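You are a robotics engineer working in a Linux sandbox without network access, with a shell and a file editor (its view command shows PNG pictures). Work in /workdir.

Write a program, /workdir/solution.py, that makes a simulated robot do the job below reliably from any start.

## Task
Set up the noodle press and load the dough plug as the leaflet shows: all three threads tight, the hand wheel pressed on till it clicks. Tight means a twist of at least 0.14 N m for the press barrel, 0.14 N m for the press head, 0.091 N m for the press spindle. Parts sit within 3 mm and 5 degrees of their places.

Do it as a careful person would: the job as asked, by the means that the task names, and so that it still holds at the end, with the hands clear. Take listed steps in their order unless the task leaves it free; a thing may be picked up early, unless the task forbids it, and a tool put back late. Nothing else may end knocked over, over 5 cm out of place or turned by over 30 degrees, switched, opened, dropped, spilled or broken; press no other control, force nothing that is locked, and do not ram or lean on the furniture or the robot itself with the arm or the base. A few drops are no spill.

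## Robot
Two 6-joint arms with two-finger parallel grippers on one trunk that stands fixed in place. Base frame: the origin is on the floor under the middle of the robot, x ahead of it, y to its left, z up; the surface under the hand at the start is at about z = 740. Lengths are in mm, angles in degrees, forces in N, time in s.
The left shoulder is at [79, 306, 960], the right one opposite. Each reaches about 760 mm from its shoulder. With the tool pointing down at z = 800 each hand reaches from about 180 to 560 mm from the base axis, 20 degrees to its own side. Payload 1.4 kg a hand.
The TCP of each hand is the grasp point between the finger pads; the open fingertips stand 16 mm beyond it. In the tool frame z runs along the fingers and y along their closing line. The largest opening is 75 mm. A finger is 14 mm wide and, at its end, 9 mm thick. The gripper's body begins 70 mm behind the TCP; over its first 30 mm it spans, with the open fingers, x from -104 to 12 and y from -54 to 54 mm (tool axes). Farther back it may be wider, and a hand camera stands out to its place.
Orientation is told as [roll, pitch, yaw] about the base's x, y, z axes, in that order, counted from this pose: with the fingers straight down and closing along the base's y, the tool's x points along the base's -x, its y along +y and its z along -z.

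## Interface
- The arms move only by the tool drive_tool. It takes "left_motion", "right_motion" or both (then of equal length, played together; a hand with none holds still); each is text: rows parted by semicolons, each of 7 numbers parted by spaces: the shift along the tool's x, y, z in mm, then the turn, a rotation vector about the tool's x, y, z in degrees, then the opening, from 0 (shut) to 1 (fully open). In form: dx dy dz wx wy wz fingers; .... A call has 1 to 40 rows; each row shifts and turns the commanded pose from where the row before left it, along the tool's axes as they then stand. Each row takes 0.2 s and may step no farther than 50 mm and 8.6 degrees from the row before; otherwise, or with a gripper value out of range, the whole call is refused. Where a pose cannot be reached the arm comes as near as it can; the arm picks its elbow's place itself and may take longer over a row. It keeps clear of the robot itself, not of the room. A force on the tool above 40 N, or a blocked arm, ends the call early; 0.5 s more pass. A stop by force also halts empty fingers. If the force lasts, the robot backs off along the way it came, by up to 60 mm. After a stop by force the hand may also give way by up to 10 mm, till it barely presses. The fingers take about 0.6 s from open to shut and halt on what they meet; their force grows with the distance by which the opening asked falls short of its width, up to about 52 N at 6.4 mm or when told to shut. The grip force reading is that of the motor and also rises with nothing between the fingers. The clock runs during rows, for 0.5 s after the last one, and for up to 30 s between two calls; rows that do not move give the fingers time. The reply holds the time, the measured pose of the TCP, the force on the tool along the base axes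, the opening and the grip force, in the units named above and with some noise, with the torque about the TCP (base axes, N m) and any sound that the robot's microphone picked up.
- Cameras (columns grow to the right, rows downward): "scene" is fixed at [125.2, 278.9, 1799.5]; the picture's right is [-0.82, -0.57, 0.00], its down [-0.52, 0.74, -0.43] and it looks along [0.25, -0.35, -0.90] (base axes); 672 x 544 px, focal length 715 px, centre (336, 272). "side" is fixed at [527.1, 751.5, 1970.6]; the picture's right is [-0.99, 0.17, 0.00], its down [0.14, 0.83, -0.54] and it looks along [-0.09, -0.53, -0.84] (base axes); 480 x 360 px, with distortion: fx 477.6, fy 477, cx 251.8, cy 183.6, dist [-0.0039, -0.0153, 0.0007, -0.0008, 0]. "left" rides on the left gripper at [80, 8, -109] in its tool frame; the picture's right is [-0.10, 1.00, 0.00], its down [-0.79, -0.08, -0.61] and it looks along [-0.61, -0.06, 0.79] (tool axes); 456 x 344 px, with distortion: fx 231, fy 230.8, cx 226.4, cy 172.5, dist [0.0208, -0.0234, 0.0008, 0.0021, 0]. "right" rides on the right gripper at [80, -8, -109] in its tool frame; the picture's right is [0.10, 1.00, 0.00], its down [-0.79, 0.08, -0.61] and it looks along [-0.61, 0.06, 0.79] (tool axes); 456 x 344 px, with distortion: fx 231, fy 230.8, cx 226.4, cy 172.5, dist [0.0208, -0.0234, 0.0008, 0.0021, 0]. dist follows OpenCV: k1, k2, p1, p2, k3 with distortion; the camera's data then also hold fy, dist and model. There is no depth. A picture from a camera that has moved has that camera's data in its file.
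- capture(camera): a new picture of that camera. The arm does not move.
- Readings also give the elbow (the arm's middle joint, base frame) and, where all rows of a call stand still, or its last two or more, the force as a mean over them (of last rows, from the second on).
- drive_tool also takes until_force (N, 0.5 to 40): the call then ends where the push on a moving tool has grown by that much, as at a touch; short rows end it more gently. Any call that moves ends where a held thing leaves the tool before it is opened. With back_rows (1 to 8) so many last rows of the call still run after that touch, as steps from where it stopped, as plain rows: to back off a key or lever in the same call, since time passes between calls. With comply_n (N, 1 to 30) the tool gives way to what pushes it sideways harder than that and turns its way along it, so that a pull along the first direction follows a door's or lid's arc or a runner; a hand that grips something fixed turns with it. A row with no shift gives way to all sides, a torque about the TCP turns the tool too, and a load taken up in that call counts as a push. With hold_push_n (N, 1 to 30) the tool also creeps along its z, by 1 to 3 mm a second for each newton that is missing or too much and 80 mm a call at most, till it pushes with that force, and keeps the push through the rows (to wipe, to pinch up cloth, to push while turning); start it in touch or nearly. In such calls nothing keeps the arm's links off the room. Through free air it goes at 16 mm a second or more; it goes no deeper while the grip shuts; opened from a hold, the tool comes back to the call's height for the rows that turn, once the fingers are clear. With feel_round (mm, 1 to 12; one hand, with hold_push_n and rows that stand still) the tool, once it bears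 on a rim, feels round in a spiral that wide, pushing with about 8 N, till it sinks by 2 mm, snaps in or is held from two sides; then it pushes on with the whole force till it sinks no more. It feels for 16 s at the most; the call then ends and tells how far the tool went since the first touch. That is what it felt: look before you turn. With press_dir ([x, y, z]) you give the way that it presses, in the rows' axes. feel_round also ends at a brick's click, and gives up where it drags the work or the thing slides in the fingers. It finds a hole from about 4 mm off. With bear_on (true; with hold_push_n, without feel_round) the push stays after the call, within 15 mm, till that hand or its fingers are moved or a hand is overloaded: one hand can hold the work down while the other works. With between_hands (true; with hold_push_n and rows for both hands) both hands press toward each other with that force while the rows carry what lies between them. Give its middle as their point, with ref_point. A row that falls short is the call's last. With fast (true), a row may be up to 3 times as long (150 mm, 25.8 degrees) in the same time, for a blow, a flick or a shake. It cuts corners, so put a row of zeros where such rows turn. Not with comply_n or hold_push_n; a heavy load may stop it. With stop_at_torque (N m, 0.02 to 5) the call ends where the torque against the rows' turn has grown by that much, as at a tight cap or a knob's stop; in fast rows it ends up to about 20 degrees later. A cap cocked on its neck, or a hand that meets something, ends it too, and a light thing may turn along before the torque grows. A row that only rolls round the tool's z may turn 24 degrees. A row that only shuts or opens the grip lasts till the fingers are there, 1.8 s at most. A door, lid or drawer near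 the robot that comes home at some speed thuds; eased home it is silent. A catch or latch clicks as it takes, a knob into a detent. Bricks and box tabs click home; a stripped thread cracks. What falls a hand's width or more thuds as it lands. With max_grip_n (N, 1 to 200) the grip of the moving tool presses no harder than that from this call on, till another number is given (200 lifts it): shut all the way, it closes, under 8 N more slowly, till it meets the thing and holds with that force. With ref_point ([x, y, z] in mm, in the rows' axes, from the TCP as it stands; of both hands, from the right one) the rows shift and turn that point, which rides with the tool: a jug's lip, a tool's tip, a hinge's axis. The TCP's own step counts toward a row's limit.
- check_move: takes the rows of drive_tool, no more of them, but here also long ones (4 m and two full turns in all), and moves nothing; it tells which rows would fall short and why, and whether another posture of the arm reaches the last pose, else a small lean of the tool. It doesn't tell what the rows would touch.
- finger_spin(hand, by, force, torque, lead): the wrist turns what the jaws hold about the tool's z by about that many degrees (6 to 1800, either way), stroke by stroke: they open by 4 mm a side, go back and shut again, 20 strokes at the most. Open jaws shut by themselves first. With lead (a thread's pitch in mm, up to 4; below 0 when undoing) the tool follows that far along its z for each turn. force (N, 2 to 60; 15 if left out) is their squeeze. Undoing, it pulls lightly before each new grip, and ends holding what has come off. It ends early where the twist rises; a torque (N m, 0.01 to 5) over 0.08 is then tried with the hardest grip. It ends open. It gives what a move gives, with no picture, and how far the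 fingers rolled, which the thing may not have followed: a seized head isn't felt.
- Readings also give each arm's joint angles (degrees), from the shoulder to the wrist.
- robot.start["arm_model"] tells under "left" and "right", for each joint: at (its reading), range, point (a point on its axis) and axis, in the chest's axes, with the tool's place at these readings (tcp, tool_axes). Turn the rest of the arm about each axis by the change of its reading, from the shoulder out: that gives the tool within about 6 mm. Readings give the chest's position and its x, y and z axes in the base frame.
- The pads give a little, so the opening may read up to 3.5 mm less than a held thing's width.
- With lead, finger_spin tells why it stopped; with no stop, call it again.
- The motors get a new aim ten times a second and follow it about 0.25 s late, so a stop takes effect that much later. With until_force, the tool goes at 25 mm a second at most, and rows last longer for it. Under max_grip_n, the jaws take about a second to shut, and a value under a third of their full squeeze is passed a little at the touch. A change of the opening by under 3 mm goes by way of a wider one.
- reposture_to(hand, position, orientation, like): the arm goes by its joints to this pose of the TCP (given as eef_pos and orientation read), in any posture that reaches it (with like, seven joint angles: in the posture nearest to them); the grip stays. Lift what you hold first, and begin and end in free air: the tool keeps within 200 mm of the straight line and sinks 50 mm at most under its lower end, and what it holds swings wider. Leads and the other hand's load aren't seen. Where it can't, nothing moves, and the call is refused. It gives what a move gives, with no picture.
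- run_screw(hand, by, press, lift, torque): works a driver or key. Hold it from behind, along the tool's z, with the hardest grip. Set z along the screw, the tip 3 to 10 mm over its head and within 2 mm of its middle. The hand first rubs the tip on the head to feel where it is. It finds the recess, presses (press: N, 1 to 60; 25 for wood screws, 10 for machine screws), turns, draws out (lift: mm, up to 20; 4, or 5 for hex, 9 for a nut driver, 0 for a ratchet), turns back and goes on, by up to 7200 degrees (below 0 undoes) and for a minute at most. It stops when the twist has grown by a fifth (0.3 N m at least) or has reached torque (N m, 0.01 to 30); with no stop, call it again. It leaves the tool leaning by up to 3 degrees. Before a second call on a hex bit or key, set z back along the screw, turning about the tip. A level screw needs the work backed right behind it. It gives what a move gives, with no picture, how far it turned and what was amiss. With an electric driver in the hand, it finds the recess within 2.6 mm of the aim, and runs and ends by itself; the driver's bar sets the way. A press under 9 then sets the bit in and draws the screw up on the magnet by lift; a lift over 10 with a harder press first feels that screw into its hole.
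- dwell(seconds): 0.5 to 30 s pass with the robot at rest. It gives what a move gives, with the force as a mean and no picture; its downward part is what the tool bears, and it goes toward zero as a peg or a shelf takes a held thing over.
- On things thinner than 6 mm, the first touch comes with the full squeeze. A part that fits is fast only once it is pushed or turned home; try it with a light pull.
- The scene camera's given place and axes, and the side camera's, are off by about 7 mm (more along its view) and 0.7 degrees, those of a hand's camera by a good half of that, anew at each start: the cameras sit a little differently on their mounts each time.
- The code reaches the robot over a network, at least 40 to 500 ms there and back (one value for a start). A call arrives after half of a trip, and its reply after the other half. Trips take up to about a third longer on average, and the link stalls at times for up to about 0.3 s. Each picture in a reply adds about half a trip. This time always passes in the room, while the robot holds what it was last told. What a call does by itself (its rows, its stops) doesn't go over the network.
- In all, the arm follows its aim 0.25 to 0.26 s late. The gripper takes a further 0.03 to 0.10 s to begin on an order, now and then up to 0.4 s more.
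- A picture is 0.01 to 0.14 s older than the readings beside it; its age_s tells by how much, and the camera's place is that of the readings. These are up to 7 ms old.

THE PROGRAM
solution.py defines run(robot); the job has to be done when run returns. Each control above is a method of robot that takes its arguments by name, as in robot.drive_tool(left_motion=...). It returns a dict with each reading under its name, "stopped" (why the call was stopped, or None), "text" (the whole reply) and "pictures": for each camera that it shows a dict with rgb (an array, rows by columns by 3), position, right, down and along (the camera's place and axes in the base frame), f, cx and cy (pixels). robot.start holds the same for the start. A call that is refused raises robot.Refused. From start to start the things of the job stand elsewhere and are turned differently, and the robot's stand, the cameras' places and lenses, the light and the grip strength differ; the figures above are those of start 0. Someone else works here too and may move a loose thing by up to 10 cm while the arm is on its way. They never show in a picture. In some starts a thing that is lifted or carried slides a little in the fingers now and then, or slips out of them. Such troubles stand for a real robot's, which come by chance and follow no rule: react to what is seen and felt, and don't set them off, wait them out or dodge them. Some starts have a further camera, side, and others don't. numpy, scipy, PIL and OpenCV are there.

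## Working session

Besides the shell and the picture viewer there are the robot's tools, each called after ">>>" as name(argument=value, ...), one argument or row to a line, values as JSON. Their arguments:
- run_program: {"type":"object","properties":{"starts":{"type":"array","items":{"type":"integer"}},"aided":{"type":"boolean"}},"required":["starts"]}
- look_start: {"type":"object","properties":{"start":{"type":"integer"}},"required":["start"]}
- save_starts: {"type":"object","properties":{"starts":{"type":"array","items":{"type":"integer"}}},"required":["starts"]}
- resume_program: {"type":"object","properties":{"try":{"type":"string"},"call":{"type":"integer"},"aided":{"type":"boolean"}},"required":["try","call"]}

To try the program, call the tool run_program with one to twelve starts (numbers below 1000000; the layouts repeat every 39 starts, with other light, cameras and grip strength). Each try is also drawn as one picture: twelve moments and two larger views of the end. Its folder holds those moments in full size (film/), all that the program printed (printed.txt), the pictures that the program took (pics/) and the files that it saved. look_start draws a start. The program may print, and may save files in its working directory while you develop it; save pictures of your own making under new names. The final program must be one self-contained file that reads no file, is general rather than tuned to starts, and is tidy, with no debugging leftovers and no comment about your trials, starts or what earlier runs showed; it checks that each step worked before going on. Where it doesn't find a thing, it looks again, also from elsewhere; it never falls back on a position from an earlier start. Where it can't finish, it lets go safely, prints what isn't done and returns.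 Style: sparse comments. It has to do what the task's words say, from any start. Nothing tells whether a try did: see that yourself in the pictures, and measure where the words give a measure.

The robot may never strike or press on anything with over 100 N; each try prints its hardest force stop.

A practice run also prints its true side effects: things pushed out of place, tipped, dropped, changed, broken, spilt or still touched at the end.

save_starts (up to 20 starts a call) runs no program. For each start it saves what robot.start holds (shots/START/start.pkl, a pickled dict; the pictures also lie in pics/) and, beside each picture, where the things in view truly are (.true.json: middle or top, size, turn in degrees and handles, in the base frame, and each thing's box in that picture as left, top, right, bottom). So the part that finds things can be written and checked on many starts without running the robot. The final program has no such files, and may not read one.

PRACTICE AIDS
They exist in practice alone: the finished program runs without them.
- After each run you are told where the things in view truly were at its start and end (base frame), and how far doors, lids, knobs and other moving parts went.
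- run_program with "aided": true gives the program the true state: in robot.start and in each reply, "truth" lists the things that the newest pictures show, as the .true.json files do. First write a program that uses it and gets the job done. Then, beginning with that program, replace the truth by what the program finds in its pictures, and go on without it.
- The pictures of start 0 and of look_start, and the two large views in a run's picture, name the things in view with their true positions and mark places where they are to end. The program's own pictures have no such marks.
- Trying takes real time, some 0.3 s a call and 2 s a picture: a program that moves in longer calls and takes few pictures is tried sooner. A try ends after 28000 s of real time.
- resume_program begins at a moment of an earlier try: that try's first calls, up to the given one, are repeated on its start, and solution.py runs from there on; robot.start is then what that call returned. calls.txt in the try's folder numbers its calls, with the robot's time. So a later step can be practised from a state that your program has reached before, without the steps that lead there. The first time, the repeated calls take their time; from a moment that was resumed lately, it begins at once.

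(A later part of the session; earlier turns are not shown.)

```bash
cd /workdir; cat src/d_arm.py src/e_scene.py
```

```text
# Arms

JOINT_LOW = np.array([-146, -86, 32, -86, 4, -116])
JOINT_HIGH = np.array([171, 116, 158, 86, 176, 116])
HOME = np.array([0, 30, 95, 55, 90, 0])  # about here the position is read right, whatever the joints' offsets
BIAS_LIMIT = np.array([2.0, 2.5, 2.5, 5, 5, 5])
DITHER = np.array([0.35, 0.7, -0.9, 0.8, 0.7, 0.8])
ERROR_SPREAD = np.array([1, 1, 1, 2, 2, 4, 0.6, 0.6, 0.6, 3, 3, 3, 0.7, 0.7, 0.4, 0.6, 0.6, 0.6, 0.12, 0.12, 0.12])
SAGGING = np.array([[0, 1, 0, 0, 0, 0], [0, 1, 1, 0, 0, 0], [0, 0, 0, 1, 0, 0]])  # the joints that bear each link
STIFFNESS = np.array([80, 80, 80, 10, 10, 10])  # N m per radian
FULL_OPENING = 75.0


def forward(side, q):
    return (shift(60, 300 * side, 960) @ rz(-side * q[0]) @ shift(20) @ ry(q[1]) @ shift(z=264) @ ry(q[2])
            @ shift(-60, 0, 245) @ ry(q[3]) @ shift(z=74.25) @ rx(side * (90 - q[4])) @ rz(-side * q[5])
            @ shift(44, 0, 166.05))


def inverse(side, tools):
    """The joint angles for one tool pose or many; NaN where a pose is out of reach."""
    x, y, z = np.moveaxis(tools[..., :3, :] @ [-44, 0, -166.05, 1] - [60, 300 * side, 960], -1, 0)
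    swing = np.arctan2(y, x)
    ahead, across = ((tools[..., 0, axis] + 1j * tools[..., 1, axis]) * np.exp(-1j * swing) for axis in (2, 0))
    pitch, bend = np.arctan2(ahead.real, tools[..., 2, 2]) % (2 * np.pi), -np.arcsin(np.clip(ahead.imag, -1, 1))
    pitched = (tools[..., 2, 0] + 1j * across.real) * np.exp(-1j * pitch)
    roll = np.arctan2(np.cos(bend) * across.imag + np.sin(bend) * pitched.real, pitched.imag)
    wrist = z + 1j * (np.hypot(x, y) - 20) - 74.25 * np.exp(1j * pitch)
    upper, fore = 264, math.hypot(245, 60)
    cosine = (abs(wrist) ** 2 - upper ** 2 - fore ** 2) / (2 * upper * fore)
    elbow = np.arccos(np.where(abs(cosine) > 1, np.nan, cosine))
    q1, q2 = np.angle(wrist) - np.angle(upper + fore * np.exp(1j * elbow)), elbow + math.atan2(60, 245)
    return np.degrees(np.stack([-side * swing, q1, q2, pitch - q1 - q2, np.pi / 2 - side * bend, -side * roll], -1))


def is_within_limits(q, reserve=0):
    """A nearly straight elbow gives little more reach, so it needs more reserve."""
    return ((q > JOINT_LOW + reserve * np.array([1, 1, 3, 1, 1, 1])) & (q < JOINT_HIGH - reserve)).all(-1)


@functools.cache
def hand_spheres(opening):
    """The gripper and its camera as spheres (x, y, z, radius) in the tool frame."""
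    corners = np.array([[8, -66], [8, 16], [-7, 16], [-98, -55], [-40, -40]], float)
    outline = np.vstack([np.linspace(a, b, count, endpoint=False)
                         for a, b, count in zip(corners, np.roll(corners, -1, 0), (8, 2, 16, 2, 2))])
    spheres = [(x, side * (opening / 2 + y), z, 0) for x, z in outline for y in (0, 13 - z / 4.2) for side in (1, -1)]
    spheres += [(x, y, -84, 14) for x in np.linspace(-88, -2, 6) for y in np.linspace(-40, 40, 5)]
    spheres += [(-44, 0, -130, 38), (-44, 0, -175, 45), (80, 0, -109, 22), (45, 0, -112, 14)]
    return np.array(spheres, float)


def forearm_spheres(side, q):
    """The wrist's motor and the forearm as spheres in the tool frame."""
    wrist = shift(-44, 0, -166.05) @ rz(side * q[5]) @ rx(side * (q[4] - 90))
    forearm = wrist @ shift(z=-74.25) @ ry(-q[3])
    centres = [apply(wrist, [[-62, 0, 0], [-50, 0, -50]]), apply(forearm, [[0, 0, -z] for z in (0, 60, 120, 180)])]
    return np.c_[np.vstack(centres), np.full(6, 42)]


class Link:
    """The robot and its latest readings."""

    def __init__(self, robot):
        self.robot, self.latest, self.heard = robot, robot.start, ""

    def call(self, name, **arguments):
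        try:
            reply = getattr(self.robot, name)(**arguments)
        except self.robot.Refused as refusal:
            raise Trouble(f"the robot refused a move: {refusal}") from refusal
        if "left_eef_pos" in reply:
            self.latest = reply
        self.heard += reply.get("heard") or ""
        return reply


class Arm:
    """One arm with a model of how far its tool truly lies from where the motors read it."""

    def __init__(self, link, name):
        self.link, self.name, self.side = link, name, 1 if name == "left" else -1
        self.base, self.frame = shift(60, 300 * self.side), np.eye(4)
        self.command, self.bias, self.opening = self.reading(), np.zeros(6), self.width()
        picture = link.latest["pictures"].get(name) or link.call("capture", camera=name)["pictures"][name]
        self.given_mount = self.finger_mount = inv(self.reading()) @ camera_pose(picture)
        self.table_colour = np.ones(3)
        self.load = self.manner = self.hold = self.first_hold = None
        self.set_errors(np.zeros(len(ERROR_SPREAD)))
        self.aim = self.joints()

    def read(self, key):
        return np.array(self.link.latest[f"{self.name}_{key}"], float)

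    def width(self):
        return float(self.read("grip_width"))

    def reading(self):
        roll, pitch, yaw = self.read("orientation")
        return shift(*self.read("eef_pos")) @ rz(yaw) @ ry(pitch) @ rx(roll) @ ry(180)

    def joints(self):
        return inverse(self.side, self.reading())

    def set_errors(self, errors):
        """Joint offsets, sag, the offset of the arm's base and that of the camera."""
        self.errors = errors
        middle = shift(350, 50 * self.side, 800)
        drift = (forward(self.side, HOME + errors[:6]) - forward(self.side, HOME))[:3, 3]
        self.stand = self.frame @ middle @ twist(errors[9:15]) @ inv(middle) @ shift(*-drift)
        self.mount = self.finger_mount @ twist(errors[15:])

    def offsets(self, q):
        loads = np.sin(np.radians(np.cumsum(q[..., 1:4], -1) - [0, 14, 0])) - [0.6, 1, 0]
        return self.errors[:6] + (self.errors[6:9] + [0.3, 0.3, 0.4]) * loads @ SAGGING

    def tool(self, q=None):
        """The true pose of the tool at these joint readings, or now."""
        q = self.joints() if q is None else q
        return self.stand @ forward(self.side, q + self.offsets(q))

    def solve_all(self, tools):
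        """The joint readings at which the tool truly has these poses."""
        true = inverse(self.side, inv(self.stand) @ tools)
        return true - self.offsets(true - self.offsets(true))

    def solve(self, tool, reserve=0):
        q = self.solve_all(tool)
        return q if is_within_limits(q, reserve) else None

    def bearing(self, place):
        return angle_of(*(place - self.base)[:2, 3])

    def look(self):
        view = View(self, self.link.call("capture", camera=self.name)["pictures"][self.name])
        if self.load:
            self.load.place = self.tool(view.joints) @ self.hold
        return view

    def fit_mount(self, views):
        """Finds how the camera sits on the hand from the fingers' outline."""
        at, prior = inv(self.given_mount), certainty(3.5, 2.5, 4.5, 0.35, 0.35, 0.35)
        starts = [at @ shift(*offset) for offset in itertools.product((-7, 0, 7), (-5, 0, 5), (-9, 0, 9))]
        at = max((views[0].fit(views[0].fingers, at, prior, (), start, 5) for start in starts), key=Fit.merit).pose
        for view in views:
            fit = view.fit(view.fingers, at, prior, widest=1.3)
            at, prior = fit.pose, prior + fit.information
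        self.finger_mount = inv(at)
        self.set_errors(self.errors)
        for view in views:
            view.mask_fingers()

    def calibrate(self, sightings, place):
        """Fits the errors to sightings (view, fit) of the foot. Gives its place and the misfits."""
        def misfits(x):
            self.set_errors(x[:-3])
            there = place @ shift(*x[-3:-1]) @ rz(x[-1])
            gaps = [inv(view.pose @ fit.pose) @ there for view, fit in sightings]
            return np.array([untwist(gap @ rz(-120 * round(heading(gap) / 120))) for gap in gaps])

        noise = np.diag([0.3, 0.3, 0.3, 0.02, 0.02, 0.02])
        weights = np.array([fit.information @ np.linalg.inv(np.eye(6) + noise @ fit.information)
                            for _, fit in sightings])
        x, prior = np.r_[self.errors, 0, 0, 0], certainty(*ERROR_SPREAD, 50, 50, 50)
        for tolerance in (1000, 200, 50, 12, 12, 12):
            errors = misfits(x)
            slopes = np.stack([(misfits(x + 0.01 * step) - errors) * 100 for step in np.eye(len(x))], 2)
            scores = np.einsum("ni,nij,nj->n", errors, weights, errors)
            weighted = np.einsum("nik,nij,n->nkj", slopes, weights, 1 / (1 + scores / tolerance))
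            x = x - np.linalg.solve(prior + (weighted @ slopes).sum(0),
                                    prior @ x + np.einsum("nkj,nj->k", weighted, errors))
        self.set_errors(x[:-3])
        return place @ shift(*x[-3:-1]) @ rz(x[-1]), scores

    def play(self, rows, opening=None, **options):
        """Sends the arm through rows of joint readings. Gives the reason if it was stopped."""
        self.opening = min(self.opening if opening is None else opening, FULL_OPENING)
        way = [(self.command, self.aim)]
        for q in rows:
            start, goal = way[-1][0], forward(self.side, q + self.bias)
            parts = int(max(norm(untwist(inv(start) @ goal).reshape(2, 3)) / [48, 8.3])) + 1
            way += [(blend(start, goal, (i + 1) / parts), q) for i in range(parts)]
        for first in range(1, len(way), 40):
            command, steps = self.command, []
            for goal, aim in way[first:first + 40]:
                steps.append(np.round(untwist(inv(command) @ goal), 3))
                command = command @ twist(steps[-1])
            text = ";".join(" ".join(f"{v:.3f}" for v in (*step, self.opening / FULL_OPENING)) for step in steps)
            reply = self.link.call("drive_tool", **{f"{self.name}_motion": text}, **options)
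            if reply["stopped"] or "out of reach" in reply["text"]:
                self.command, self.aim, self.bias = self.reading(), self.joints(), np.zeros(6)
                if not reply["stopped"]:
                    self.link.call("reposture_to", hand=self.name, position=self.read("eef_pos").tolist(),
                                   orientation=self.read("orientation").tolist())
                return reply["stopped"] or "fell short"
            self.command, self.aim = command, aim
        return None

    def paced(self, path, pace):
        """Rows along a path of joint readings, about pace mm apart, easing in and out."""
        tools = [forward(self.side, q) for q in path]
        steps = np.array([untwist(inv(a) @ b) for a, b in zip(tools, tools[1:])])
        way = np.r_[0, np.cumsum(np.maximum(norm(steps[:, :3]) / pace, norm(steps[:, 3:]) / 7.5) + 1e-9)]
        rows = np.arange(int(way[-1]) + 3)
        marks = np.cumsum(np.minimum(1, np.minimum(rows + 0.8, rows[::-1] + 0.3) / 2))
        return list(np.stack([np.interp(marks / marks[-1] * way[-1], way, joint) for joint in np.array(path).T], 1))

    def reach(self, tool):
        q = self.solve(tool, -2)
        if q is None:
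            raise Trouble("a move is out of reach")
        return q

    def follow(self, rows, opening=None):
        stopped = self.play(rows, opening)
        if stopped:
            raise Trouble(f"the {self.name} arm {stopped}")

    def glide(self, goal, pace=15, rest=1):
        """Moves the tool along a straight line."""
        start = self.tool(self.aim)
        rows = self.paced([self.reach(blend(start, goal, share)) for share in np.linspace(0, 1, 9)], pace)
        self.follow(rows + rows[-1:] * rest)

    def rise(self, height, pace=15):
        """Goes straight up, as far as the arm reaches."""
        here = self.tool(self.aim)
        goals = (shift(z=up) @ here for up in np.linspace(height, 0, 9))
        self.glide(next((goal for goal in goals if self.solve(goal, -1) is not None), here), pace, 2)

    def back_off(self, distance):
        self.glide(self.tool(self.aim) @ shift(z=-distance), 12, 2)

    def push(self, force):
        """How much farther the soft joints have to be sent for the tool to press down with this force."""
        height = self.tool(self.aim)[2, 3]
        levers = np.array([height - self.tool(self.aim + 0.01 * step)[2, 3] for step in np.eye(6)]) * 100
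        return force * levers * np.degrees(1) ** 2 / 1000 / STIFFNESS

    def feel_round(self, tool, radius, force):
        """Circles with the tool while it sinks to a pose and presses down."""
        drop, push, rows = (tool - self.tool(self.aim))[2, 3], self.push(force), []
        for i, share in enumerate(np.linspace(0, 1, int(9 + 3 * radius))[1:]):
            x, y = np.interp(share, [0, 0.25, 0.7, 0.9], [0.3, radius, radius, 0]) * np.array(cos_sin(65 * i))
            rows.append(self.reach(shift(x, y, -drop * max(1 - 1.3 * share, 0)) @ tool) + push)
        self.follow(rows)
        self.aim = self.aim - push

    def lower(self, depth):
        """Goes straight down till something is touched."""
        rows = [self.solve(shift(z=-drop) @ self.tool(self.aim)) for drop in np.arange(0, depth, 4)]
        self.play(list(itertools.takewhile(lambda q: q is not None, rows)), until_force=8)

    def settle(self, tolerance):
        """Shakes the joints free of their friction."""
        self.follow([self.aim + share * DITHER for share in (1, -1, 0.8, -0.65, 0.5, -0.35, 0.2, -0.1, 0, 0)])
        self.trim(tolerance)

    def trim(self, tolerance):
        """Corrects the command, within bounds, till the tool rests where it was sent."""
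        for gain in (0.8, 0.6, 0.6, 0.5):
            if norm((self.tool() - self.tool(self.aim))[:3, 3] * [1, 1, 0.4]) < tolerance:
                break
            change = np.clip(self.bias + gain * (self.aim - self.joints()), -BIAS_LIMIT, BIAS_LIMIT) - self.bias
            self.bias = self.bias + change
            self.follow([self.aim - share * change for share in (0.75, 0.5, 0.25, 0, 0)])

    def open(self, opening):
        self.load = None
        self.play([self.aim], opening)

    def shut(self, force):
        self.play([self.aim], 0, max_grip_n=force)
        self.play([self.aim] * 2)


# The scene

TRAVEL_MARGINS = (22, 15, 9, 5)
SELF_MARGIN = 7.0  # the robot keeps its gripper this far from its platform, going by the readings
LEAFLET_HALF_WIDTH, LEAFLET_HEIGHT, LEAFLET_LEAN = 210.0, 265.0, 36.0
ROBOT_POSTS = np.array([[60, 300, 62, 800, 1000], [60, -300, 62, 800, 1000], [0, 0, 80, 800, 1600]], float)
PARKED_POSTS = np.array([[280, 415, 105, 980, 1400], [140, 345, 60, 1000, 1400]], float)


def to_platform(points, front=161):
    return (abs(points - [0, 0, 825]) - [front, 450, 32]).max(-1)


class Thing:
    def __init__(self, kind, place, carrier=None):
        self.kind, self.shape, self.place, self.carrier = kind, SHAPES[kind], place, carrier
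        self.guesses, self.failed_grasps, self.setbacks = [], [], 0
        self.seated, self.screwed_in = kind == "foot", 0.0

    @property
    def fitted(self):
        return self.seated and self.root().kind == "foot"

    @property
    def fallen(self):
        return lean(self.place) > 12

    @property
    def is_raised(self):
        return apply(self.place, self.shape.hull)[:, 2].min() > TABLE + 3

    def root(self):
        return self.carrier.root() if self.carrier else self

    def squared(self):
        """Its place without the slight lean, or the turn about its own axis, that a picture may suggest."""
        if not self.fallen:
            return upright(self.place)
        if self.shape.period:
            return self.place
        return shift(*self.place[:3, 3]) @ rz(angle_of(*self.place[:2, 2])) @ ry(lean(self.place))

    def posts(self):
        """Upright cylinders (x, y, radius, bottom, top) that contain it."""
        x, y, r, low, high = self.shape.posts.T
        if not self.fallen:
            bottoms = apply(self.place, np.c_[x, y, low])
            return np.c_[bottoms[:, :2], r, bottoms[:, 2], bottoms[:, 2] + high - low]
        return np.vstack([np.c_[centres[:, :2], r, centres[:, 2] - r, centres[:, 2] + r]
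                          for z in np.linspace(low, high, 5) for centres in [apply(self.place, np.c_[x, y, z])]])


class Scene:
    """What is known to stand on the table. Till that is charted, all of its first 110 mm count as taken."""

    def __init__(self):
        self.things, self.leaflet, self.platform_front, self.charted = [], shift(480, 0, TABLE), 170.0, False
        self.low_walls, self.high_walls = np.array([-np.inf, -545.0]), np.array([700.0, 545.0])

    def make_room(self, place):
        """There may be a wall a hand's width beyond any part."""
        self.low_walls = np.minimum(self.low_walls, place[:2, 3] - 92)
        self.high_walls = np.maximum(self.high_walls, place[:2, 3] + 92)

    def add(self, kind, place, carrier=None):
        self.things.append(Thing(kind, place, carrier))
        if kind != "saucer":
            self.make_room(place)
        return self.things[-1]

    def all(self, kind):
        return [thing for thing in self.things if thing.kind == kind]

    def move(self, thing, place):
        """Notes a thing's new place, and that of what it carries."""
        for rider in self.things:
            if rider.carrier is thing:
                self.move(rider, upright(place) @ inv(upright(thing.place)) @ rider.place)
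        thing.place = place
        self.make_room(place)

    def posts(self, skip=None):
        return np.vstack([np.zeros((0, 5))] + [thing.posts() for thing in self.things if thing is not skip])

    def is_taken(self, place, radius, own=None):
        posts = np.vstack([np.zeros((0, 5))] + [thing.posts() for thing in self.things if thing.root() is not own
                                                and thing is not own])
        return (norm(posts[:, :2] - place[:2, 3]) < posts[:, 2] + radius).any()

    def is_open(self, points):
        """Which of the points lie clear of the leaflet, whose pictures look like the parts."""
        u, v, _ = np.moveaxis(apply(inv(self.leaflet), points), -1, 0)
        return (u < -4) | (abs(v) > LEAFLET_HALF_WIDTH)

    def is_in_sight(self, cameras, spot):
        """For each of the cameras' poses, whether the platform leaves the view of the spot free."""
        return to_platform(np.linspace(cameras[..., :3, 3], spot[:3, 3], 30), self.platform_front).min(0) > 3

    def ledges(self, near, radius):
        """Closely spaced points around a place on which a fallen thing may lie."""
        steps = np.arange(-radius, radius, 3.0)
        points = np.stack(np.meshgrid(steps, steps), -1).reshape(-1, 2)
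        points = points[norm(points) < radius] + near[:2, 3]
        heights = np.full(len(points), TABLE)
        for x, y, r, low, high in self.posts():
            if low < TABLE + 40:
                heights = np.maximum(heights, np.round(high) * (norm(points - [x, y]) < r - 2))
        points = np.c_[points, heights]
        return points[(heights < TABLE + 29) & self.is_open(points)]

    def gauge(self, arm, opening, skip=None, loaded=False, floor=TABLE - 5):
        """A function of the joints that tells how far the arm stays from everything."""
        rigid, gripper = hand_spheres(opening), hand_spheres(opening)[:-2]
        if loaded:
            rigid = np.vstack([rigid, np.pad(apply(arm.hold, arm.load.shape.hull), ((0, 0), (0, 1)))])
        px, py, radii, low, high = np.vstack([ROBOT_POSTS, PARKED_POSTS * [1, -arm.side, 1, 1, 1], self.posts(skip)]).T
        floor, half_width = (floor, LEAFLET_HALF_WIDTH) if self.charted else (TABLE + 95, np.inf)
        to_leaflet, (c, s) = inv(self.leaflet), cos_sin(LEAFLET_LEAN)

        def gap(q):
            spheres = np.vstack([rigid, forearm_spheres(arm.side, q)])
            centres = apply(arm.tool(q), spheres[:, :3])
            x, y, z = np.hsplit(centres, 3)
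            radial, axial = np.hypot(x - px, y - py) - radii, np.maximum(low - z, z - high)
            to_posts = np.where((radial > 0) & (axial > 0), np.hypot(radial, axial), np.maximum(radial, axial))
            to_posts[len(rigid):, :len(ROBOT_POSTS)] = np.inf
            u, v, w = apply(to_leaflet, centres).T
            to_board = np.max([w * s - u * c, abs(v) - half_width, w - LEAFLET_HEIGHT], 0)
            to_walls = np.minimum(centres[:, :2] - self.low_walls, self.high_walls - centres[:, :2]).min(1)
            nearest = np.min([to_posts.min(1), to_board, to_platform(centres, self.platform_front), to_walls,
                              centres[:, 2] - floor], 0)
            as_read = to_platform(apply(forward(arm.side, q), gripper[:, :3])) - gripper[:, 3] - SELF_MARGIN
            return min((nearest - spheres[:, 3]).min(), as_read.min())

        return gap

    def travel(self, arm, goal, opening=None):
        """Takes the arm round all obstacles. A load goes straight up first, and more slowly."""
        gap = self.gauge(arm, max(arm.opening, opening or 0), arm.load, bool(arm.load), TABLE + 15)
        if arm.load:
            here, least = arm.tool(arm.aim), min(gap(arm.aim) - 1.5, 10)
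            needed, height = ((arm.tool(goal) - here) @ arm.hold)[2, 3], 0
            while height < needed - 10:
                q = arm.solve(shift(z=height + 10) @ here, 2)
                if q is None or gap(q) < least:
                    break
                height += 10
            if height:
                arm.rise(height, 11)
        stops = route(arm, arm.aim, goal, gap)
        arm.bias = np.zeros(6)
        arm.follow([row for a, b in zip(stops, stops[1:])
                    for row in arm.paced(np.linspace(a, b, 9), 25 if arm.load else 40)] + [goal] * 3, opening)

    def park(self, arm):
        goal = arm.reach(arm.base @ rz(28 * arm.side) @ shift(215, 0, 1000) @ hand(0))
        if norm(goal - arm.aim) > 12:
            self.travel(arm, goal)


def route(arm, start, goal, gap):
    """Joint readings from start to goal, between which the arm can move straight in its joints."""
    ends = [(arm.tool(q)[:3, 3], gap(q) - 1.5) for q in (start, goal)]
    detours = [q + [0, -back, fold, back - fold + pitch, 0, 0] for q in (start, (start + goal) / 2, goal)
               for back in (0, 7, 15, 25, 40, 55) for fold in (-40, -22, -10, 0, 12, 28) for pitch in (0, -25)]
    detours += [arm.solve_all(shift(z=up) @ arm.tool(q) @ shift(z=-back)) for q in (start, goal)
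                for up, back in itertools.product((0, 30, 70, 120, 180), (0, 40))]
    random = np.random.default_rng(0)
    for margin in TRAVEL_MARGINS:
        def is_clear(q):
            here = arm.tool(q)[:3, 3]
            return gap(q) > min(margin, *(room + margin * norm(here - end) / 150 for end, room in ends))

        nodes = [start, goal] + [q for q in detours if is_within_limits(q) and is_clear(q)]
        path = shortest_path(np.array(nodes), is_clear)
        if path is not None:
            return path
        detours += [q + random.normal(0, 20, 6) for q in (start, goal) for _ in range(40)]
    raise Trouble("there is no free way")


def shortest_path(nodes, is_clear):
    """From the first node to the second. An edge is checked only once a path would use it."""
    lengths = norm((nodes[:, None] - nodes) * [7, 7, 6, 4, 3, 2])
    costs, checked = lengths + 60, set()
    for _ in range(1500):
        before = dijkstra(costs, indices=1, return_predecessors=True)[1]
        if before[0] < 0:
            break
        path = [0]
        while path[-1] != 1:
            path.append(before[path[-1]])
        for a, b in (edge for edge in zip(path, path[1:]) if edge not in checked):
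            shares = sorted(np.linspace(0, 1, int(lengths[a, b] / 14) + 3)[1:-1], key=lambda share: abs(share - 0.5))
            if not all(is_clear(nodes[a] + share * (nodes[b] - nodes[a])) for share in shares):
                costs[a, b] = costs[b, a] = 0
                break
            checked.add((a, b))
        else:
            return nodes[path]
    return None
```

```bash
cd /workdir; cat src/f_finding.py
```

```text
# Finding things

# The heights of each thing's clearest outlines, and its colour inside the first of them: brightness,
# red and yellow as log ratios to the table's. The surest come first.
LOOKS = {
    "foot": ((13, 32), (-0.45, 0.5, 0.02)), "rack": ((26,), (-0.13, 0.25, 0.3)), "head": ((24,), (-0.4, 0.26, 0.95)),
    "piston": ((11,), (-0.45, -0.47, -0.35)), "die": ((17,), (-0.35, 0.25, 0.9)), "cradle": ((8,), (0.25, 0, 0)),
    "dish": ((26,), (0.38, 0, 0)), "saucer": ((13,), (0.23, -0.12, -0.08)), "barrel": ((77,), (-0.15, 0, 0)),
    "wheel": ((24,), (-0.65, 0, 0)), "plug": ((38,), (0.35, 0.04, 0.04)), "spindle": ((43,), (0.1, 0, 0)),
}
# The tilts, besides upright, at which a part can come to rest when it has fallen.
RESTS = {"leg": (90, 74, 106), "die": (90,), "barrel": (94, 180), "plug": (90,), "piston": (90, 124),
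         "head": (90, 151, 180), "spindle": (90, 74), "wheel": (90, 38, 180)}
TABLE_AREA = (130, -760), (880, 560)
FOOT_AREA = (100, -500), (750, 400)
SWEEP = ((-15, 245, 960, (12,)), (0, 290, 960, (20, -18, -52)), (20, 440, 930, (-50, -28, -5, 18)))
STANDING = certainty(4, 4, 1, 0.5, 0.5, 5)
LYING = certainty(4, 4, 1.5, 2, 2, 6)
GOOD_FIT, FAIR_FIT = 0.72, 0.6
LEG_FLOOR, SAUCER_FLOOR = 6.0, 5.0


def tones(colours):
    return colours.mean(2), colours[..., 0] - colours[..., 1], colours[..., 1] - colours[..., 2]


def propose(chart, kind, count, area=True):
    """The likeliest upright places of a thing in the chart, with their scores."""
    (heights, colour), shape = LOOKS[kind], SHAPES[kind]
    _, colours, weight = chart.layer(heights[0])
    shown = np.float32(weight > 0.005)
    strange = shown * np.minimum(sum(((np.clip(tone, -0.75, most) - usual) / spread) ** 2 for tone, usual, spread, most
                                     in zip(tones(colours), colour, (0.45, 0.14, 0.22), (1, 0.5, 2))), 4)
    yaws, scores = np.arange(0, shape.period or 1, 250 / shape.radius), []
    for yaw in yaws:
        points, tangents = apply(rz(yaw), shape.points), apply(rz(yaw), shape.tangents)
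        levels, across = [abs(points[:, 2] - height) <= 2 for height in heights], tangents[:, 0] - 1j * tangents[:, 1]
        edges = np.mean([chart.gather(chart.layer(height)[0], points[level, :2], -across[level] ** 2 / level.sum())
                         for height, level in zip(heights, levels)], 0)
        rim = points[levels[0], :2] - 4 * unit(points[levels[0], :2])
        share = chart.gather(shown, rim, 1 / len(rim))
        scores.append(np.where(area & (share > 0.2), edges - 0.2 * chart.gather(strange, rim, 1 / len(rim)), -1))
    scores = np.array(scores)
    return [(shift(*chart.grid[cell], TABLE) @ rz(yaws[scores.argmax(0)[cell]]), scores.max(0)[cell])
            for cell in chart.peaks(scores.max(0), count, 20)]


def find_leaflet(chart, beyond_x):
    """The middle of the leaflet's lower edge: a step from dark to bright, of the board's length."""
    bright = chart.layer(0)[1].mean(2)
    step = np.clip(np.c_[bright[:, 3:], bright[:, -3:]] - bright - 0.1, 0, 0.25)
    y = np.arange(-250, 251, 2)
    weights = np.where(abs(y) < LEAFLET_HALF_WIDTH, 1, -2)
    scores = {yaw: chart.gather(step, np.outer(y, rz(yaw)[:2, 1]), weights) * (chart.grid[..., 0] > beyond_x)
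              for yaw in range(-12, 13)}
    yaw = max(scores, key=lambda yaw: scores[yaw].max())
    return shift(*chart.grid[chart.peaks(scores[yaw], 1, 0)[0]], TABLE) @ rz(yaw) @ shift(-3)


def find_platform(views):
    """How far out the robot's platform reaches: its lower edge is dark against the table."""
    chart = Chart([view for view in views if view.pose[0, 3] > 180], (120, -440), (205, 440))
    _, colours, weight = chart.layer(55)
    return chart.grid[0, np.gradient(colours.mean(2), axis=1)[(weight > 0.005).all(1)].sum(0).argmax(), 0] - 1


def at_rest(shape, place):
    """How surely a shape that rests on something is at this place."""
    if lean(place) < 12:
        return STANDING
    return hinged(LYING, shift(*-apply(place, [0, 0, shape.height / 2])) @ place)


def red_disc(chart, least=0.6, area=True):
    """Roughly where the foot is, by its colour alone, if at least this share of it shows."""
    _, colours, weight = chart.layer(14)
    red = np.float32(tones(colours)[1] > 0.35)

    def mean(values, radii):
        points = np.vstack([circle(r, r) for r in radii])
        return chart.gather(values, points, 1 / len(points))

    share = mean(red, range(10, 85, 8))
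    score = share - mean(red, (90, 98, 106)) - 0.2 * mean((weight > 0.005) - red, (74, 82))
    score[~(area & (share > least))] = -9
    return shift(*chart.grid[score > score.max() - 0.01].mean(0), TABLE) if score.max() > -9 else None


def sight_foot(view):
    place = red_disc(Chart([view], *FOOT_AREA))
    if place is None:
        return None
    best = max((view.fit(SHAPES["foot"], inv(view.pose) @ place @ rz(yaw), certainty(15, 15, 15, 4, 4, 30), widest=7)
                for yaw in range(0, 120, 15)), key=Fit.merit)
    return best if best.merit() > GOOD_FIT else None


class Eyes:
    """Calibrates the arms, charts the table and keeps track of the things on it."""

    def __init__(self, scene, arms):
        self.scene, self.arms, self.bare_spots = scene, arms, []
        self.views, self.layout = [], []  # the first pictures, and the shapes and places found in them

    def take(self, arm):
        for other in self.arms:
            if other is not arm:
                self.scene.park(other)

    def look_from(self, arm, q):
        self.take(arm)
        self.scene.travel(arm, q, None if arm.load else FULL_OPENING)
        return arm.look()

    def sweep_stops(self, arm, offset=0):
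        stops = [arm.solve(arm.base @ rz((bearing - offset) * arm.side) @ shift(radius, 0, height) @ hand(0, tilt))
                 for tilt, radius, height, bearings in SWEEP for bearing in bearings]
        gap = self.scene.gauge(arm, FULL_OPENING)
        return [q for q in stops if q is not None and gap(q) > 15]

    def sweep(self, arm, offset=0):
        return [self.look_from(arm, q) for q in self.sweep_stops(arm, offset)]

    def viewpoints(self, arm, spot, count):
        """Postures, as near and as unlike as may be, in which the hand camera sees the spot."""
        gap, found = self.scene.gauge(arm, FULL_OPENING, arm.load, bool(arm.load), TABLE + 15), []
        c, s = cos_sin(10 if arm.load else 22)
        for distance in range(300 if arm.load else 230, 640, 35):
            for yaw, tilt in itertools.product(sorted(range(-90, 91, 15), key=abs), (0, 12, -10, 24, 36)):
                q = arm.solve(shift(*spot[:3, 3]) @ hand(arm.bearing(spot) + yaw, tilt)
                              @ shift(s * distance - 80, 0, 109 - c * distance), 3)
                if q is not None and gap(q) > 20 and self.scene.is_in_sight(arm.tool(q) @ arm.mount, spot):
                    found.append(q)
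            if len(found) > 4 * count:
                break
        chosen = found[:1]
        while len(chosen) < min(count, len(found)):
            chosen.append(max(found, key=lambda q: norm((q - chosen) * [2, 2, 2, 1, 1, 1]).min()))
        return chosen

    def views_of(self, arm, spot, count):
        """Pictures of a spot from several sides, each taken only when it is asked for."""
        for q in self.viewpoints(arm, spot, count):
            yield self.look_from(arm, q)

    def calibrate(self, arm, foot):
        """Learns an arm's errors from pictures of the foot, and gives the foot's place."""
        for attempt in range(3):
            views = self.sweep(arm, 8 * attempt)
            if not attempt:
                arm.fit_mount(views)
            spot = red_disc(Chart(views, *FOOT_AREA)) if foot is None or attempt == 1 else foot
            if spot is None:
                continue
            views += [self.look_from(arm, q) for q in sorted(self.viewpoints(arm, spot, 9), key=lambda q: q[5])]
            sightings = [(view, fit) for view in views for fit in [sight_foot(view)] if fit]
            if len(sightings) < 6:
                continue
            place, misfits = arm.calibrate(sightings, on_table(sightings[-1][0].pose @ sightings[-1][1].pose))
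            if (misfits < 60).sum() >= max(6, 0.65 * len(misfits)):
                self.views += views
                return place
            arm.set_errors(0 * arm.errors)
        raise Trouble(f"the {arm.name} hand camera could not be calibrated on the foot")

    def prepare(self):
        """The foot also ties the two arms' frames together, so it must not have been moved in between."""
        first, second = self.arms
        foot = self.calibrate(first, None)
        place = self.calibrate(second, foot)
        if apart(place, foot) > 12:
            foot = next((on_table(view.pose @ fit.pose) for view in self.views_of(first, place, 4)
                         for fit in [sight_foot(view)] if fit), place)
        second.frame = foot @ inv(place @ rz(120 * round(heading(inv(place) @ foot) / 120)))
        second.set_errors(second.errors)
        for arm in self.arms:
            own = [view for view in self.views if view.arm is arm]
            _, colours, weight = Chart(own, (320, 150 * arm.side - 300), (520, 150 * arm.side + 300)).layer(0)
            arm.table_colour = np.exp(np.median(colours[weight > 0.01], 0) / 2)
        self.scene.platform_front = find_platform(self.views)
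        self.note("foot", foot)
        self.chart_table()

    def note(self, kind, place, carrier=None):
        thing = self.scene.add(kind, place, carrier)
        self.layout.append((thing.shape, place))
        if kind == "rack":
            legs = [self.confirm("leg", place @ shift(*hole, LEG_FLOOR)) for hole in RACK_HOLES]
            for leg, _ in sorted(legs, key=lambda leg: -leg[1])[:3]:
                self.note("leg", leg, thing)

    def confirm(self, kind, place):
        """Fits a thing in the three first pictures that show its place best. Gives the place and the merit."""
        def setting(view):
            back = inv(view.pose)
            return back @ place, [(other, back @ there) for other, there in self.layout if 15 < apart(there, place) < 110]

        shape, prior = SHAPES[kind], certainty(3, 3, 1.5, 0.7, 0.7, 4)
        views = sorted(self.views, key=lambda view: -len(view.outline(shape, *setting(view))[0])
                       / norm((view.pose - place)[:3, 3]) ** 2)[:3]
        fits = [view.fit(shape, at, prior, others) for view in views for at, others in [setting(view)]]
        found = [view.pose @ fit.pose for view, fit in zip(views, fits)]
        middle = np.median([seen[:2, 3] for seen in found], 0)
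        merits = sorted(fit.merit() * (norm(seen[:2, 3] - middle) < 6) for fit, seen in zip(fits, found))
        return shift(*middle, place[2, 3]) @ rz(heading(found[0])), merits[1]

    def identify(self, chart, kind, leniency):
        """Adds the thing to the scene if the chart shows it. Otherwise gives the places that came nearest."""
        saucers, options = self.scene.all("saucer"), []
        for place, score in propose(chart, kind, 8):
            if kind == "plug" and saucers and apart(place, saucers[0].place) < 25:
                place = shift(z=SAUCER_FLOOR) @ place
            elif self.scene.is_taken(place, 2):
                continue
            if len(options) < 3 and self.scene.is_open(place[:3, 3]):
                options.append((*self.confirm(kind, place), score))
        good = [(2 * merit + score, place) for place, merit, score in options
                if min(merit + min(score, 0.5) / 5 - 0.81, (score - 0.2) / 2) > -leniency]
        if good:
            self.note(kind, max(good, key=lambda option: option[0])[1])
        return [] if good else [option[0] for option in options[:2]]

    def chart_table(self):
        for attempt in range(4):
            chart = Chart(self.views, *TABLE_AREA)
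            self.scene.leaflet = find_leaflet(chart, self.scene.all("foot")[0].place[0, 3] + 85)
            doubts = {kind: self.identify(chart, kind, 0.025 * attempt) for kind in LOOKS if not self.scene.all(kind)}
            missing = [kind for kind in doubts if kind != "saucer" and not self.scene.all(kind)]
            if not missing or attempt == 3:
                break
            for arm in self.arms:
                spots = [spot for kind in missing for spot in doubts[kind] if spot[1, 3] * arm.side > 0]
                self.views += [view for spot in spots for view in self.views_of(arm, spot, 2)]
                if attempt:
                    self.views += self.sweep(arm, 7 * attempt)
        self.scene.charted = True
        self.find_bare_spots(chart)

    def find_bare_spots(self, chart):
        """Spots (x, y, room) amid the things where the table is plain, or will be once a thing is taken."""
        edges, colours, weight = chart.layer(0)
        plain = np.all([abs(tone) < limit for tone, limit in zip(tones(colours), (0.3, 0.07, 0.07))], 0)
        room = cv2.distanceTransform(np.uint8(plain & (abs(edges) < 0.4) & (weight > 0.02)), cv2.DIST_L2, 5)
        places = np.float32([thing.place[:2, 3] for thing in self.scene.things])
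        spots = np.dstack([chart.grid, room * chart.CELL])[::12, ::12].reshape(-1, 3)
        self.bare_spots = [(x, y, np.inf) for x, y in places] + [
            (x, y, room) for x, y, room in spots if cv2.pointPolygonTest(cv2.convexHull(places), (x, y), True) > -40]

    def fit(self, view, thing, place, prior=None, start=None, widest=3):
        back, moved = inv(view.pose), place @ inv(thing.place)
        others = [(other.shape, back @ there) for other in self.scene.things if other is not thing
                  for there in [moved @ other.place if other.root() is thing else other.place]
                  if apart(there, place) < 200]
        return view.fit(thing.shape, back @ place, at_rest(thing.shape, place) if prior is None else prior, others,
                        None if start is None else back @ start, widest)

    def whereabouts(self, view, thing):
        """Places that a loose thing may have been pushed to, as far as the picture tells."""
        if thing.fallen or thing.kind not in LOOKS:
            return self.suspects(view, thing, thing.place @ shift(z=thing.shape.height / 2), 50)[:1]
        chart, period = Chart([view], thing.place[:2, 3] - 220, thing.place[:2, 3] + 220), thing.shape.period or 1
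        area = norm(chart.grid - thing.place[:2, 3]) < 125
        if thing.kind == "foot":
            spot = red_disc(chart, 0.12, area)
            return [] if spot is None else [spot @ rz(heading(thing.place) + yaw) for yaw in range(-45, 46, 15)]
        return [place @ rz(period * round(heading(inv(place) @ thing.place) / period))
                for place, score in propose(chart, thing.kind, 4, area)
                if score > 0.08 and self.scene.is_open(place[:3, 3]) and not self.scene.is_taken(place, 0, thing)]

    def track(self, view, thing):
        """Whether the picture shows a thing at its place or, if it is loose, nearby. Notes the place."""
        fit = self.fit(view, thing, thing.place)
        if fit.merit() < GOOD_FIT + 0.06 and not thing.carrier:
            fits = [self.fit(view, thing, place, widest=7 if thing.kind == "foot" else 4)
                    for place in self.whereabouts(view, thing)]
            fit = max([fit] + [other for other in fits if other.merit() > GOOD_FIT + 0.03 and other.merit()
                               > fit.merit() + 0.08 * (apart(view.pose @ other.pose, thing.place) > 15)], key=Fit.merit)
        seen = view.pose @ fit.pose
        if fit.merit() < (FAIR_FIT if apart(seen, thing.place) < 3 else GOOD_FIT):
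            return False
        if apart(seen, thing.place) > 5 or abs(heading(inv(thing.place) @ seen)) > 8:
            self.scene.move(thing, seen)
        thing.place = seen
        return True

    def follow(self, view, thing):
        """Tracks a thing that may have been moved together with what carries it."""
        root = thing.root()
        return self.track(view, thing) or root is not thing and self.track(view, root) and self.track(view, thing)

    def look_for(self, arm, thing):
        """Whether a thing is seen about its place from somewhere else."""
        return any(self.follow(view, thing) for view in self.views_of(arm, thing.place, 4))

    def suspects(self, view, thing, near, radius, overlooked=False):
        """Poses around a place, upright or fallen, at which the picture may show the thing. The best come first."""
        def is_plausible(place):
            """What the first pictures show as well, away from the parts, is some other thing."""
            if lean(place) < 12 and (overlooked or any(apart(place, there) < 20 for _, there in self.layout)):
                return True
            return self.confirm(thing.kind, place)[1] < FAIR_FIT

        spots = self.scene.ledges(near, radius)
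        places = [place for tilt in (0, *RESTS.get(thing.kind, ())) for place in view.scan(thing.shape, tilt, spots)]
        fits = [self.fit(view, thing, place) for place in places + [thing.place] + thing.guesses]
        places = [view.pose @ fit.pose for fit in sorted(fits, key=Fit.merit)[::-1] if fit.merit() > FAIR_FIT + 0.05]
        return [place for place in places if self.scene.is_open(place[:3, 3]) and is_plausible(place)]

    def examine(self, thing, place):
        """The pose near a place on which two further pictures agree, if there is one."""
        middle = place @ shift(z=thing.shape.height / 2)
        for arm in sorted(self.arms, key=lambda arm: apart(arm.base, place)):
            views = list(self.views_of(arm, middle, 2))
            options = [[self.fit(view, thing, option) for view in views]
                       for option in [place] + [other for view in views
                                                for other in self.suspects(view, thing, middle, 24)[:5]]]
            best = max(options, key=lambda fits: sum(fit.merit() for fit in fits))
            if len(views) == 2:
                merits = [fit.merit() for fit in best]
                return views[0].pose @ best[0].pose if min(merits) > FAIR_FIT and np.mean(merits) > GOOD_FIT else None
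        return None

    def search(self, thing, elsewhere=False):
        """Whether a lost thing is found, near its last place or anywhere on the table. Notes the place."""
        arms, examined = sorted(self.arms, key=lambda arm: apart(arm.base, thing.place)), [thing.place] * 2 * elsewhere
        overlooked = elsewhere and not thing.guesses
        self.scene.things.remove(thing)
        self.scene.charted = False
        try:
            stops = [(arm, q) for arm in arms for q in self.viewpoints(arm, thing.place, 2)]
            stops += [(arm, q) for offset in (0, 14) for arm in arms for q in self.sweep_stops(arm, offset)]
            for arm, q in stops:
                view = self.look_from(arm, q)
                for place in self.suspects(view, thing, view.pose @ shift(z=260), 330, overlooked)[:2]:
                    if sum(apart(place, other) < 20 for other in examined) < 2:
                        examined.append(place)
                        found = self.examine(thing, place)
                        if found is not None:
                            if apart(found, thing.place) > 5:
                                thing.carrier, thing.screwed_in = None, 0.0
                            self.scene.move(thing, found)
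                            return True
            return False
        finally:
            self.scene.things.append(thing)
            self.scene.charted = True

    def watch(self, view, near):
        """Checks on the loose things around a place."""
        for thing in self.scene.things:
            if not thing.carrier and thing is not view.arm.load and 10 < apart(thing.place, near) < 220:
                at = inv(view.pose) @ thing.place
                if len(view.outline(thing.shape, at)[0]) > 0.3 * len(thing.shape.points):
                    before = thing.place
                    if self.track(view, thing) and apart(thing.place, before) < 5:
                        thing.place = before
```

```bash
cd /workdir; cat src/g_plan.py
```

```text
# Planning

@dataclass(frozen=True)
class Step:
    """How one part goes on. The first three heights are those of its bottom over the table."""
    kind: str
    guide: str  # the part that it is lined up with
    entry: float  # where it first meets the press
    depth: float  # how far down the hand takes it, before any turning
    seat: float
    floor: float  # the fingertips stay this far over its bottom
    width: float
    force: float
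    slack: float = 2.5  # how far short of the depth it may stop
    pitch: float = 0.0
    torque: float = 0.0

    @property
    def is_fastened(self):
        return self.pitch > 0 or self.kind == "wheel"

    @property
    def clearance(self):
        """How far the open hand has to back off to be well clear of the part."""
        return max(SHAPES[self.kind].height - self.floor + 14, 32)

    def pinch(self, tool):
        """The point of the part that comes to lie midway between the fingers of this tool pose."""
        return np.r_[40.5 * unit(tool[:2, 3]), 20] if self.kind == "dish" else np.array([0, 0, self.floor + 7])


STEPS = (
    Step("dish", "foot", 18, 13, 14, 13, 5, 30, slack=2),
    Step("leg", "foot", 32, 14, 14, 50, 12, 30),
    Step("cradle", "foot", 103, 89, 89, 9, 49.5, 40),
    Step("die", "cradle", 106, 99.5, 97, 8, 42, 25, slack=3.5),
    Step("barrel", "cradle", 115, 103, 97, 42, 49, 26, pitch=3, torque=0.3),
    Step("plug", "barrel", 174, 155, 115, 22, 38, 10, slack=8),
    Step("piston", "barrel", 174, 157, 155, 20.5, 18, 20, slack=5),
    Step("head", "barrel", 184, 172, 166, 5, 58, 22, pitch=3, torque=0.3),
    Step("spindle", "head", 200, 199, 187, 27, 26, 34, pitch=4, torque=0.2),
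    Step("wheel", "spindle", 242, 231, 231, 11, 53, 25),
)
BY_THE_STUB = Step("spindle", "head", 200, 199, 187, 45.5, 9, 20)  # reaches a little farther
SEATS = {"foot": 0, **{step.kind: step.seat for step in STEPS}}
TILTS = (0, 10, 20, -10, 28, 35, 42, -20, 48, -30, 54, 60, 66)
FALLEN_TILTS = tuple(range(-138, 139, 6))
PAD = shift(z=9)  # the middle of the fingers' touch, in the tool frame
FINGER_PLAY = 15.0
HOVER, OVERHEAD, LIFT = 10.0, 30.0, 38.0


@dataclass
class Berth:
    """Where a part is to be put down: its pose when the hand has pushed it in, and the way in."""
    place: np.ndarray
    entry: float
    period: float = 0.0
    threaded: bool = False


@dataclass
class Plan:
    cost: float
    arm: Arm = None
    grasp: np.ndarray = None


@functools.cache
def turns(step):
    return np.array([rz(yaw) for yaw in range(0, 360, step)])


@functools.cache
def grasps(step, tilts):
    """Tool poses in the part's frame. The dish is too wide for the hand and is pinched by its wall."""
    if step.kind == "dish":
        return np.array([shift(0, 40.5 * side, 20) @ rx(-22 * side) @ hand(0, tilt) @ inv(PAD)
                         for tilt in tilts for side in (1, -1)])

    def meets_flange(grasp):
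        points = apply(grasp, hand_spheres(step.width)[:, :3])
        return any(((norm(points[:, :2]) < r + 1) & (points[:, 2] > low - 1) & (points[:, 2] < high)).any()
                   for _, _, r, low, high in SHAPES[step.kind].posts if r > step.width / 2 + 2.5)

    return np.array([grasp for tilt in tilts for grasp in [shift(z=step.floor + 7 * np.abs(cos_sin(tilt)).sum())
                                                           @ rz(30 * (step.kind == "wheel")) @ hand(0, tilt) @ inv(PAD)]
                     if not meets_flange(grasp)])


def tool_on(thing, grasp):
    """The tool poses for one grasp or many, raised where the fingertips would otherwise meet the table."""
    tools = thing.squared() @ grasp
    tools[..., 2, 3] += np.maximum(TABLE - (tools[..., 2, :] @ [[7, -7], [0, 0], [16, 16], [1, 1]]).min(-1), 0)
    return tools


def strains(arm, step, tools, low, high, reserve):
    """For each tool pose: the postures at two heights over it and backed off from it, and how awkward they are."""
    q = arm.solve_all(np.stack([shift(z=low) @ tools, shift(z=high) @ tools,
                                tools @ shift(z=-step.clearance - HOVER)], -3))
    costs = ((np.degrees(np.arccos(np.clip(-tools[..., 2, 2], -1, 1))) / 31) ** 2 + (q[..., 0, 5] / 90) ** 2
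             + ((q[..., 0, 4] - 90) / 30) ** 2 + (np.maximum(50 - q[..., 1, 2], 0) / 12) ** 2
             + 12 * ~is_within_limits(q, reserve).all(-1))
    return q, np.where(is_within_limits(q).all(-1) & (tools[..., 2, 2] < -0.3), costs, np.inf)


def crowding(gap, postures, reserve):
    cost = 0
    for q in postures:
        room = gap(q)
        if room < 1 + reserve / 2:
            return np.inf
        cost = max(cost, 10 / room)
    return cost


def approach(arm, gap, step, berth, hold, reserve):
    """The cost, the best yaw of the part in its berth, and the range of yaws to screw it through."""
    spacing, tolerance = berth.period or 10, 5 * berth.threaded
    postures, bounds = strains(arm, step, berth.place @ turns(spacing) @ inv(hold), 6, berth.entry + HOVER, reserve)
    costs = np.full(len(bounds), np.inf)
    for index in bounds.argsort():
        if bounds[index] < costs.min() + tolerance:
            costs[index] = bounds[index] + crowding(gap, postures[index], reserve)
    cost, yaw = costs.min(), spacing * int(costs.argmin())
    if not berth.threaded or np.isinf(cost):
        return cost, yaw, None
    usable = np.roll(costs < cost + tolerance, -costs.argmin())
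    first, last = yaw + 10 * int(usable.argmin() - 1), yaw - 10 * int(usable[::-1].argmin())
    if first - last < 40:
        return np.inf, None, None
    return cost + 200 / (first - last), min(first, max(yaw, last + 120)), (first, last)


def plan_transfer(scene, arms, step, thing, berth, limit=np.inf):
    """The easiest way to take a thing and put it into a berth with one grasp."""
    best = Plan(limit)
    options = turns(60 if thing.kind == "wheel" else 15)[:, None] @ grasps(step, FALLEN_TILTS if thing.fallen else TILTS)
    tools = tool_on(thing, options)
    handicaps = 0.0 * tools[..., 0, 0]
    if thing.fallen:
        handicaps[abs(tools[..., 2, 1]) > (0.35 if thing.shape.period else 0.1)] = np.inf
    for failed in thing.failed_grasps:
        handicaps += 4 * (norm(norm((tools - failed)[..., :3, :] * [30, 30, 30, 1])) < 18)
    for arm in arms:
        gap, putting = scene.gauge(arm, step.width + FINGER_PLAY, thing), {}
        postures, costs = strains(arm, step, tools, 0, LIFT, 3)
        costs += 8 * ~scene.is_in_sight(tools @ shift(z=-step.clearance) @ arm.mount, thing.place)
        if not thing.is_raised:
            postures = postures[..., ::2, :]  # it need not go straight up
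        for index in zip(*np.unravel_index((costs + handicaps).argsort(None), costs.shape)):
            cost, key = costs[index] + handicaps[index], index if berth.period else index[1]
            if cost >= best.cost:
                break
            if key not in putting:
                putting[key] = approach(arm, gap, step, berth, inv(tools[index]) @ thing.squared(), 4)[0]
            if cost + putting[key] < best.cost:
                cost += putting[key] + crowding(gap, postures[index], 3)
                best = Plan(cost, arm, options[index]) if cost < best.cost else best
    return best


def free_places(scene, arms, thing, spots):
    """Places on the bare table with room for the thing, the handiest first."""
    radius = max(thing.shape.radius, thing.shape.height / 2)
    places = [shift(x, y, TABLE) for x, y, room in spots if room > radius + 8]
    return sorted((place for place in places if not scene.is_taken(place, radius + 22, thing)),
                  key=lambda place: sum((apart(place, arm.base) - 380) ** 2 for arm in arms))


def plan_relay(scene, arms, step, thing, berth, spots):
    """A halt on the table on the thing's way: upright, or else lying so that it can be stood up."""
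    def cost(start, goal, limit):
        place, thing.place = thing.place, start
        result = plan_transfer(scene, arms, step, thing, goal, limit).cost
        thing.place = place
        return result

    def choose(options):
        """The first halt that is easy enough, by a standard that eases with every one that is tried."""
        best, best_cost = None, 45
        for index, (halt, goal) in enumerate(options):
            total = cost(thing.place, halt, best_cost)
            if total < best_cost:
                total += 2 * cost(halt.place, goal, (best_cost - total) / 2)
            if total < best_cost - 0.01:
                best, best_cost = halt, total
            if best and best_cost < 8 + index / 3:
                break
        return best

    places = free_places(scene, arms, thing, spots)[:90:3]
    halt = choose((Berth(place, 0), berth) for place in places)
    if halt or not thing.fallen:
        return halt
    rest = thing.shape.resting(RESTS[thing.kind][0])
    return choose((Berth(place @ turn @ rest, 0), Berth(place, 0)) for place in places for turn in turns(30))
```

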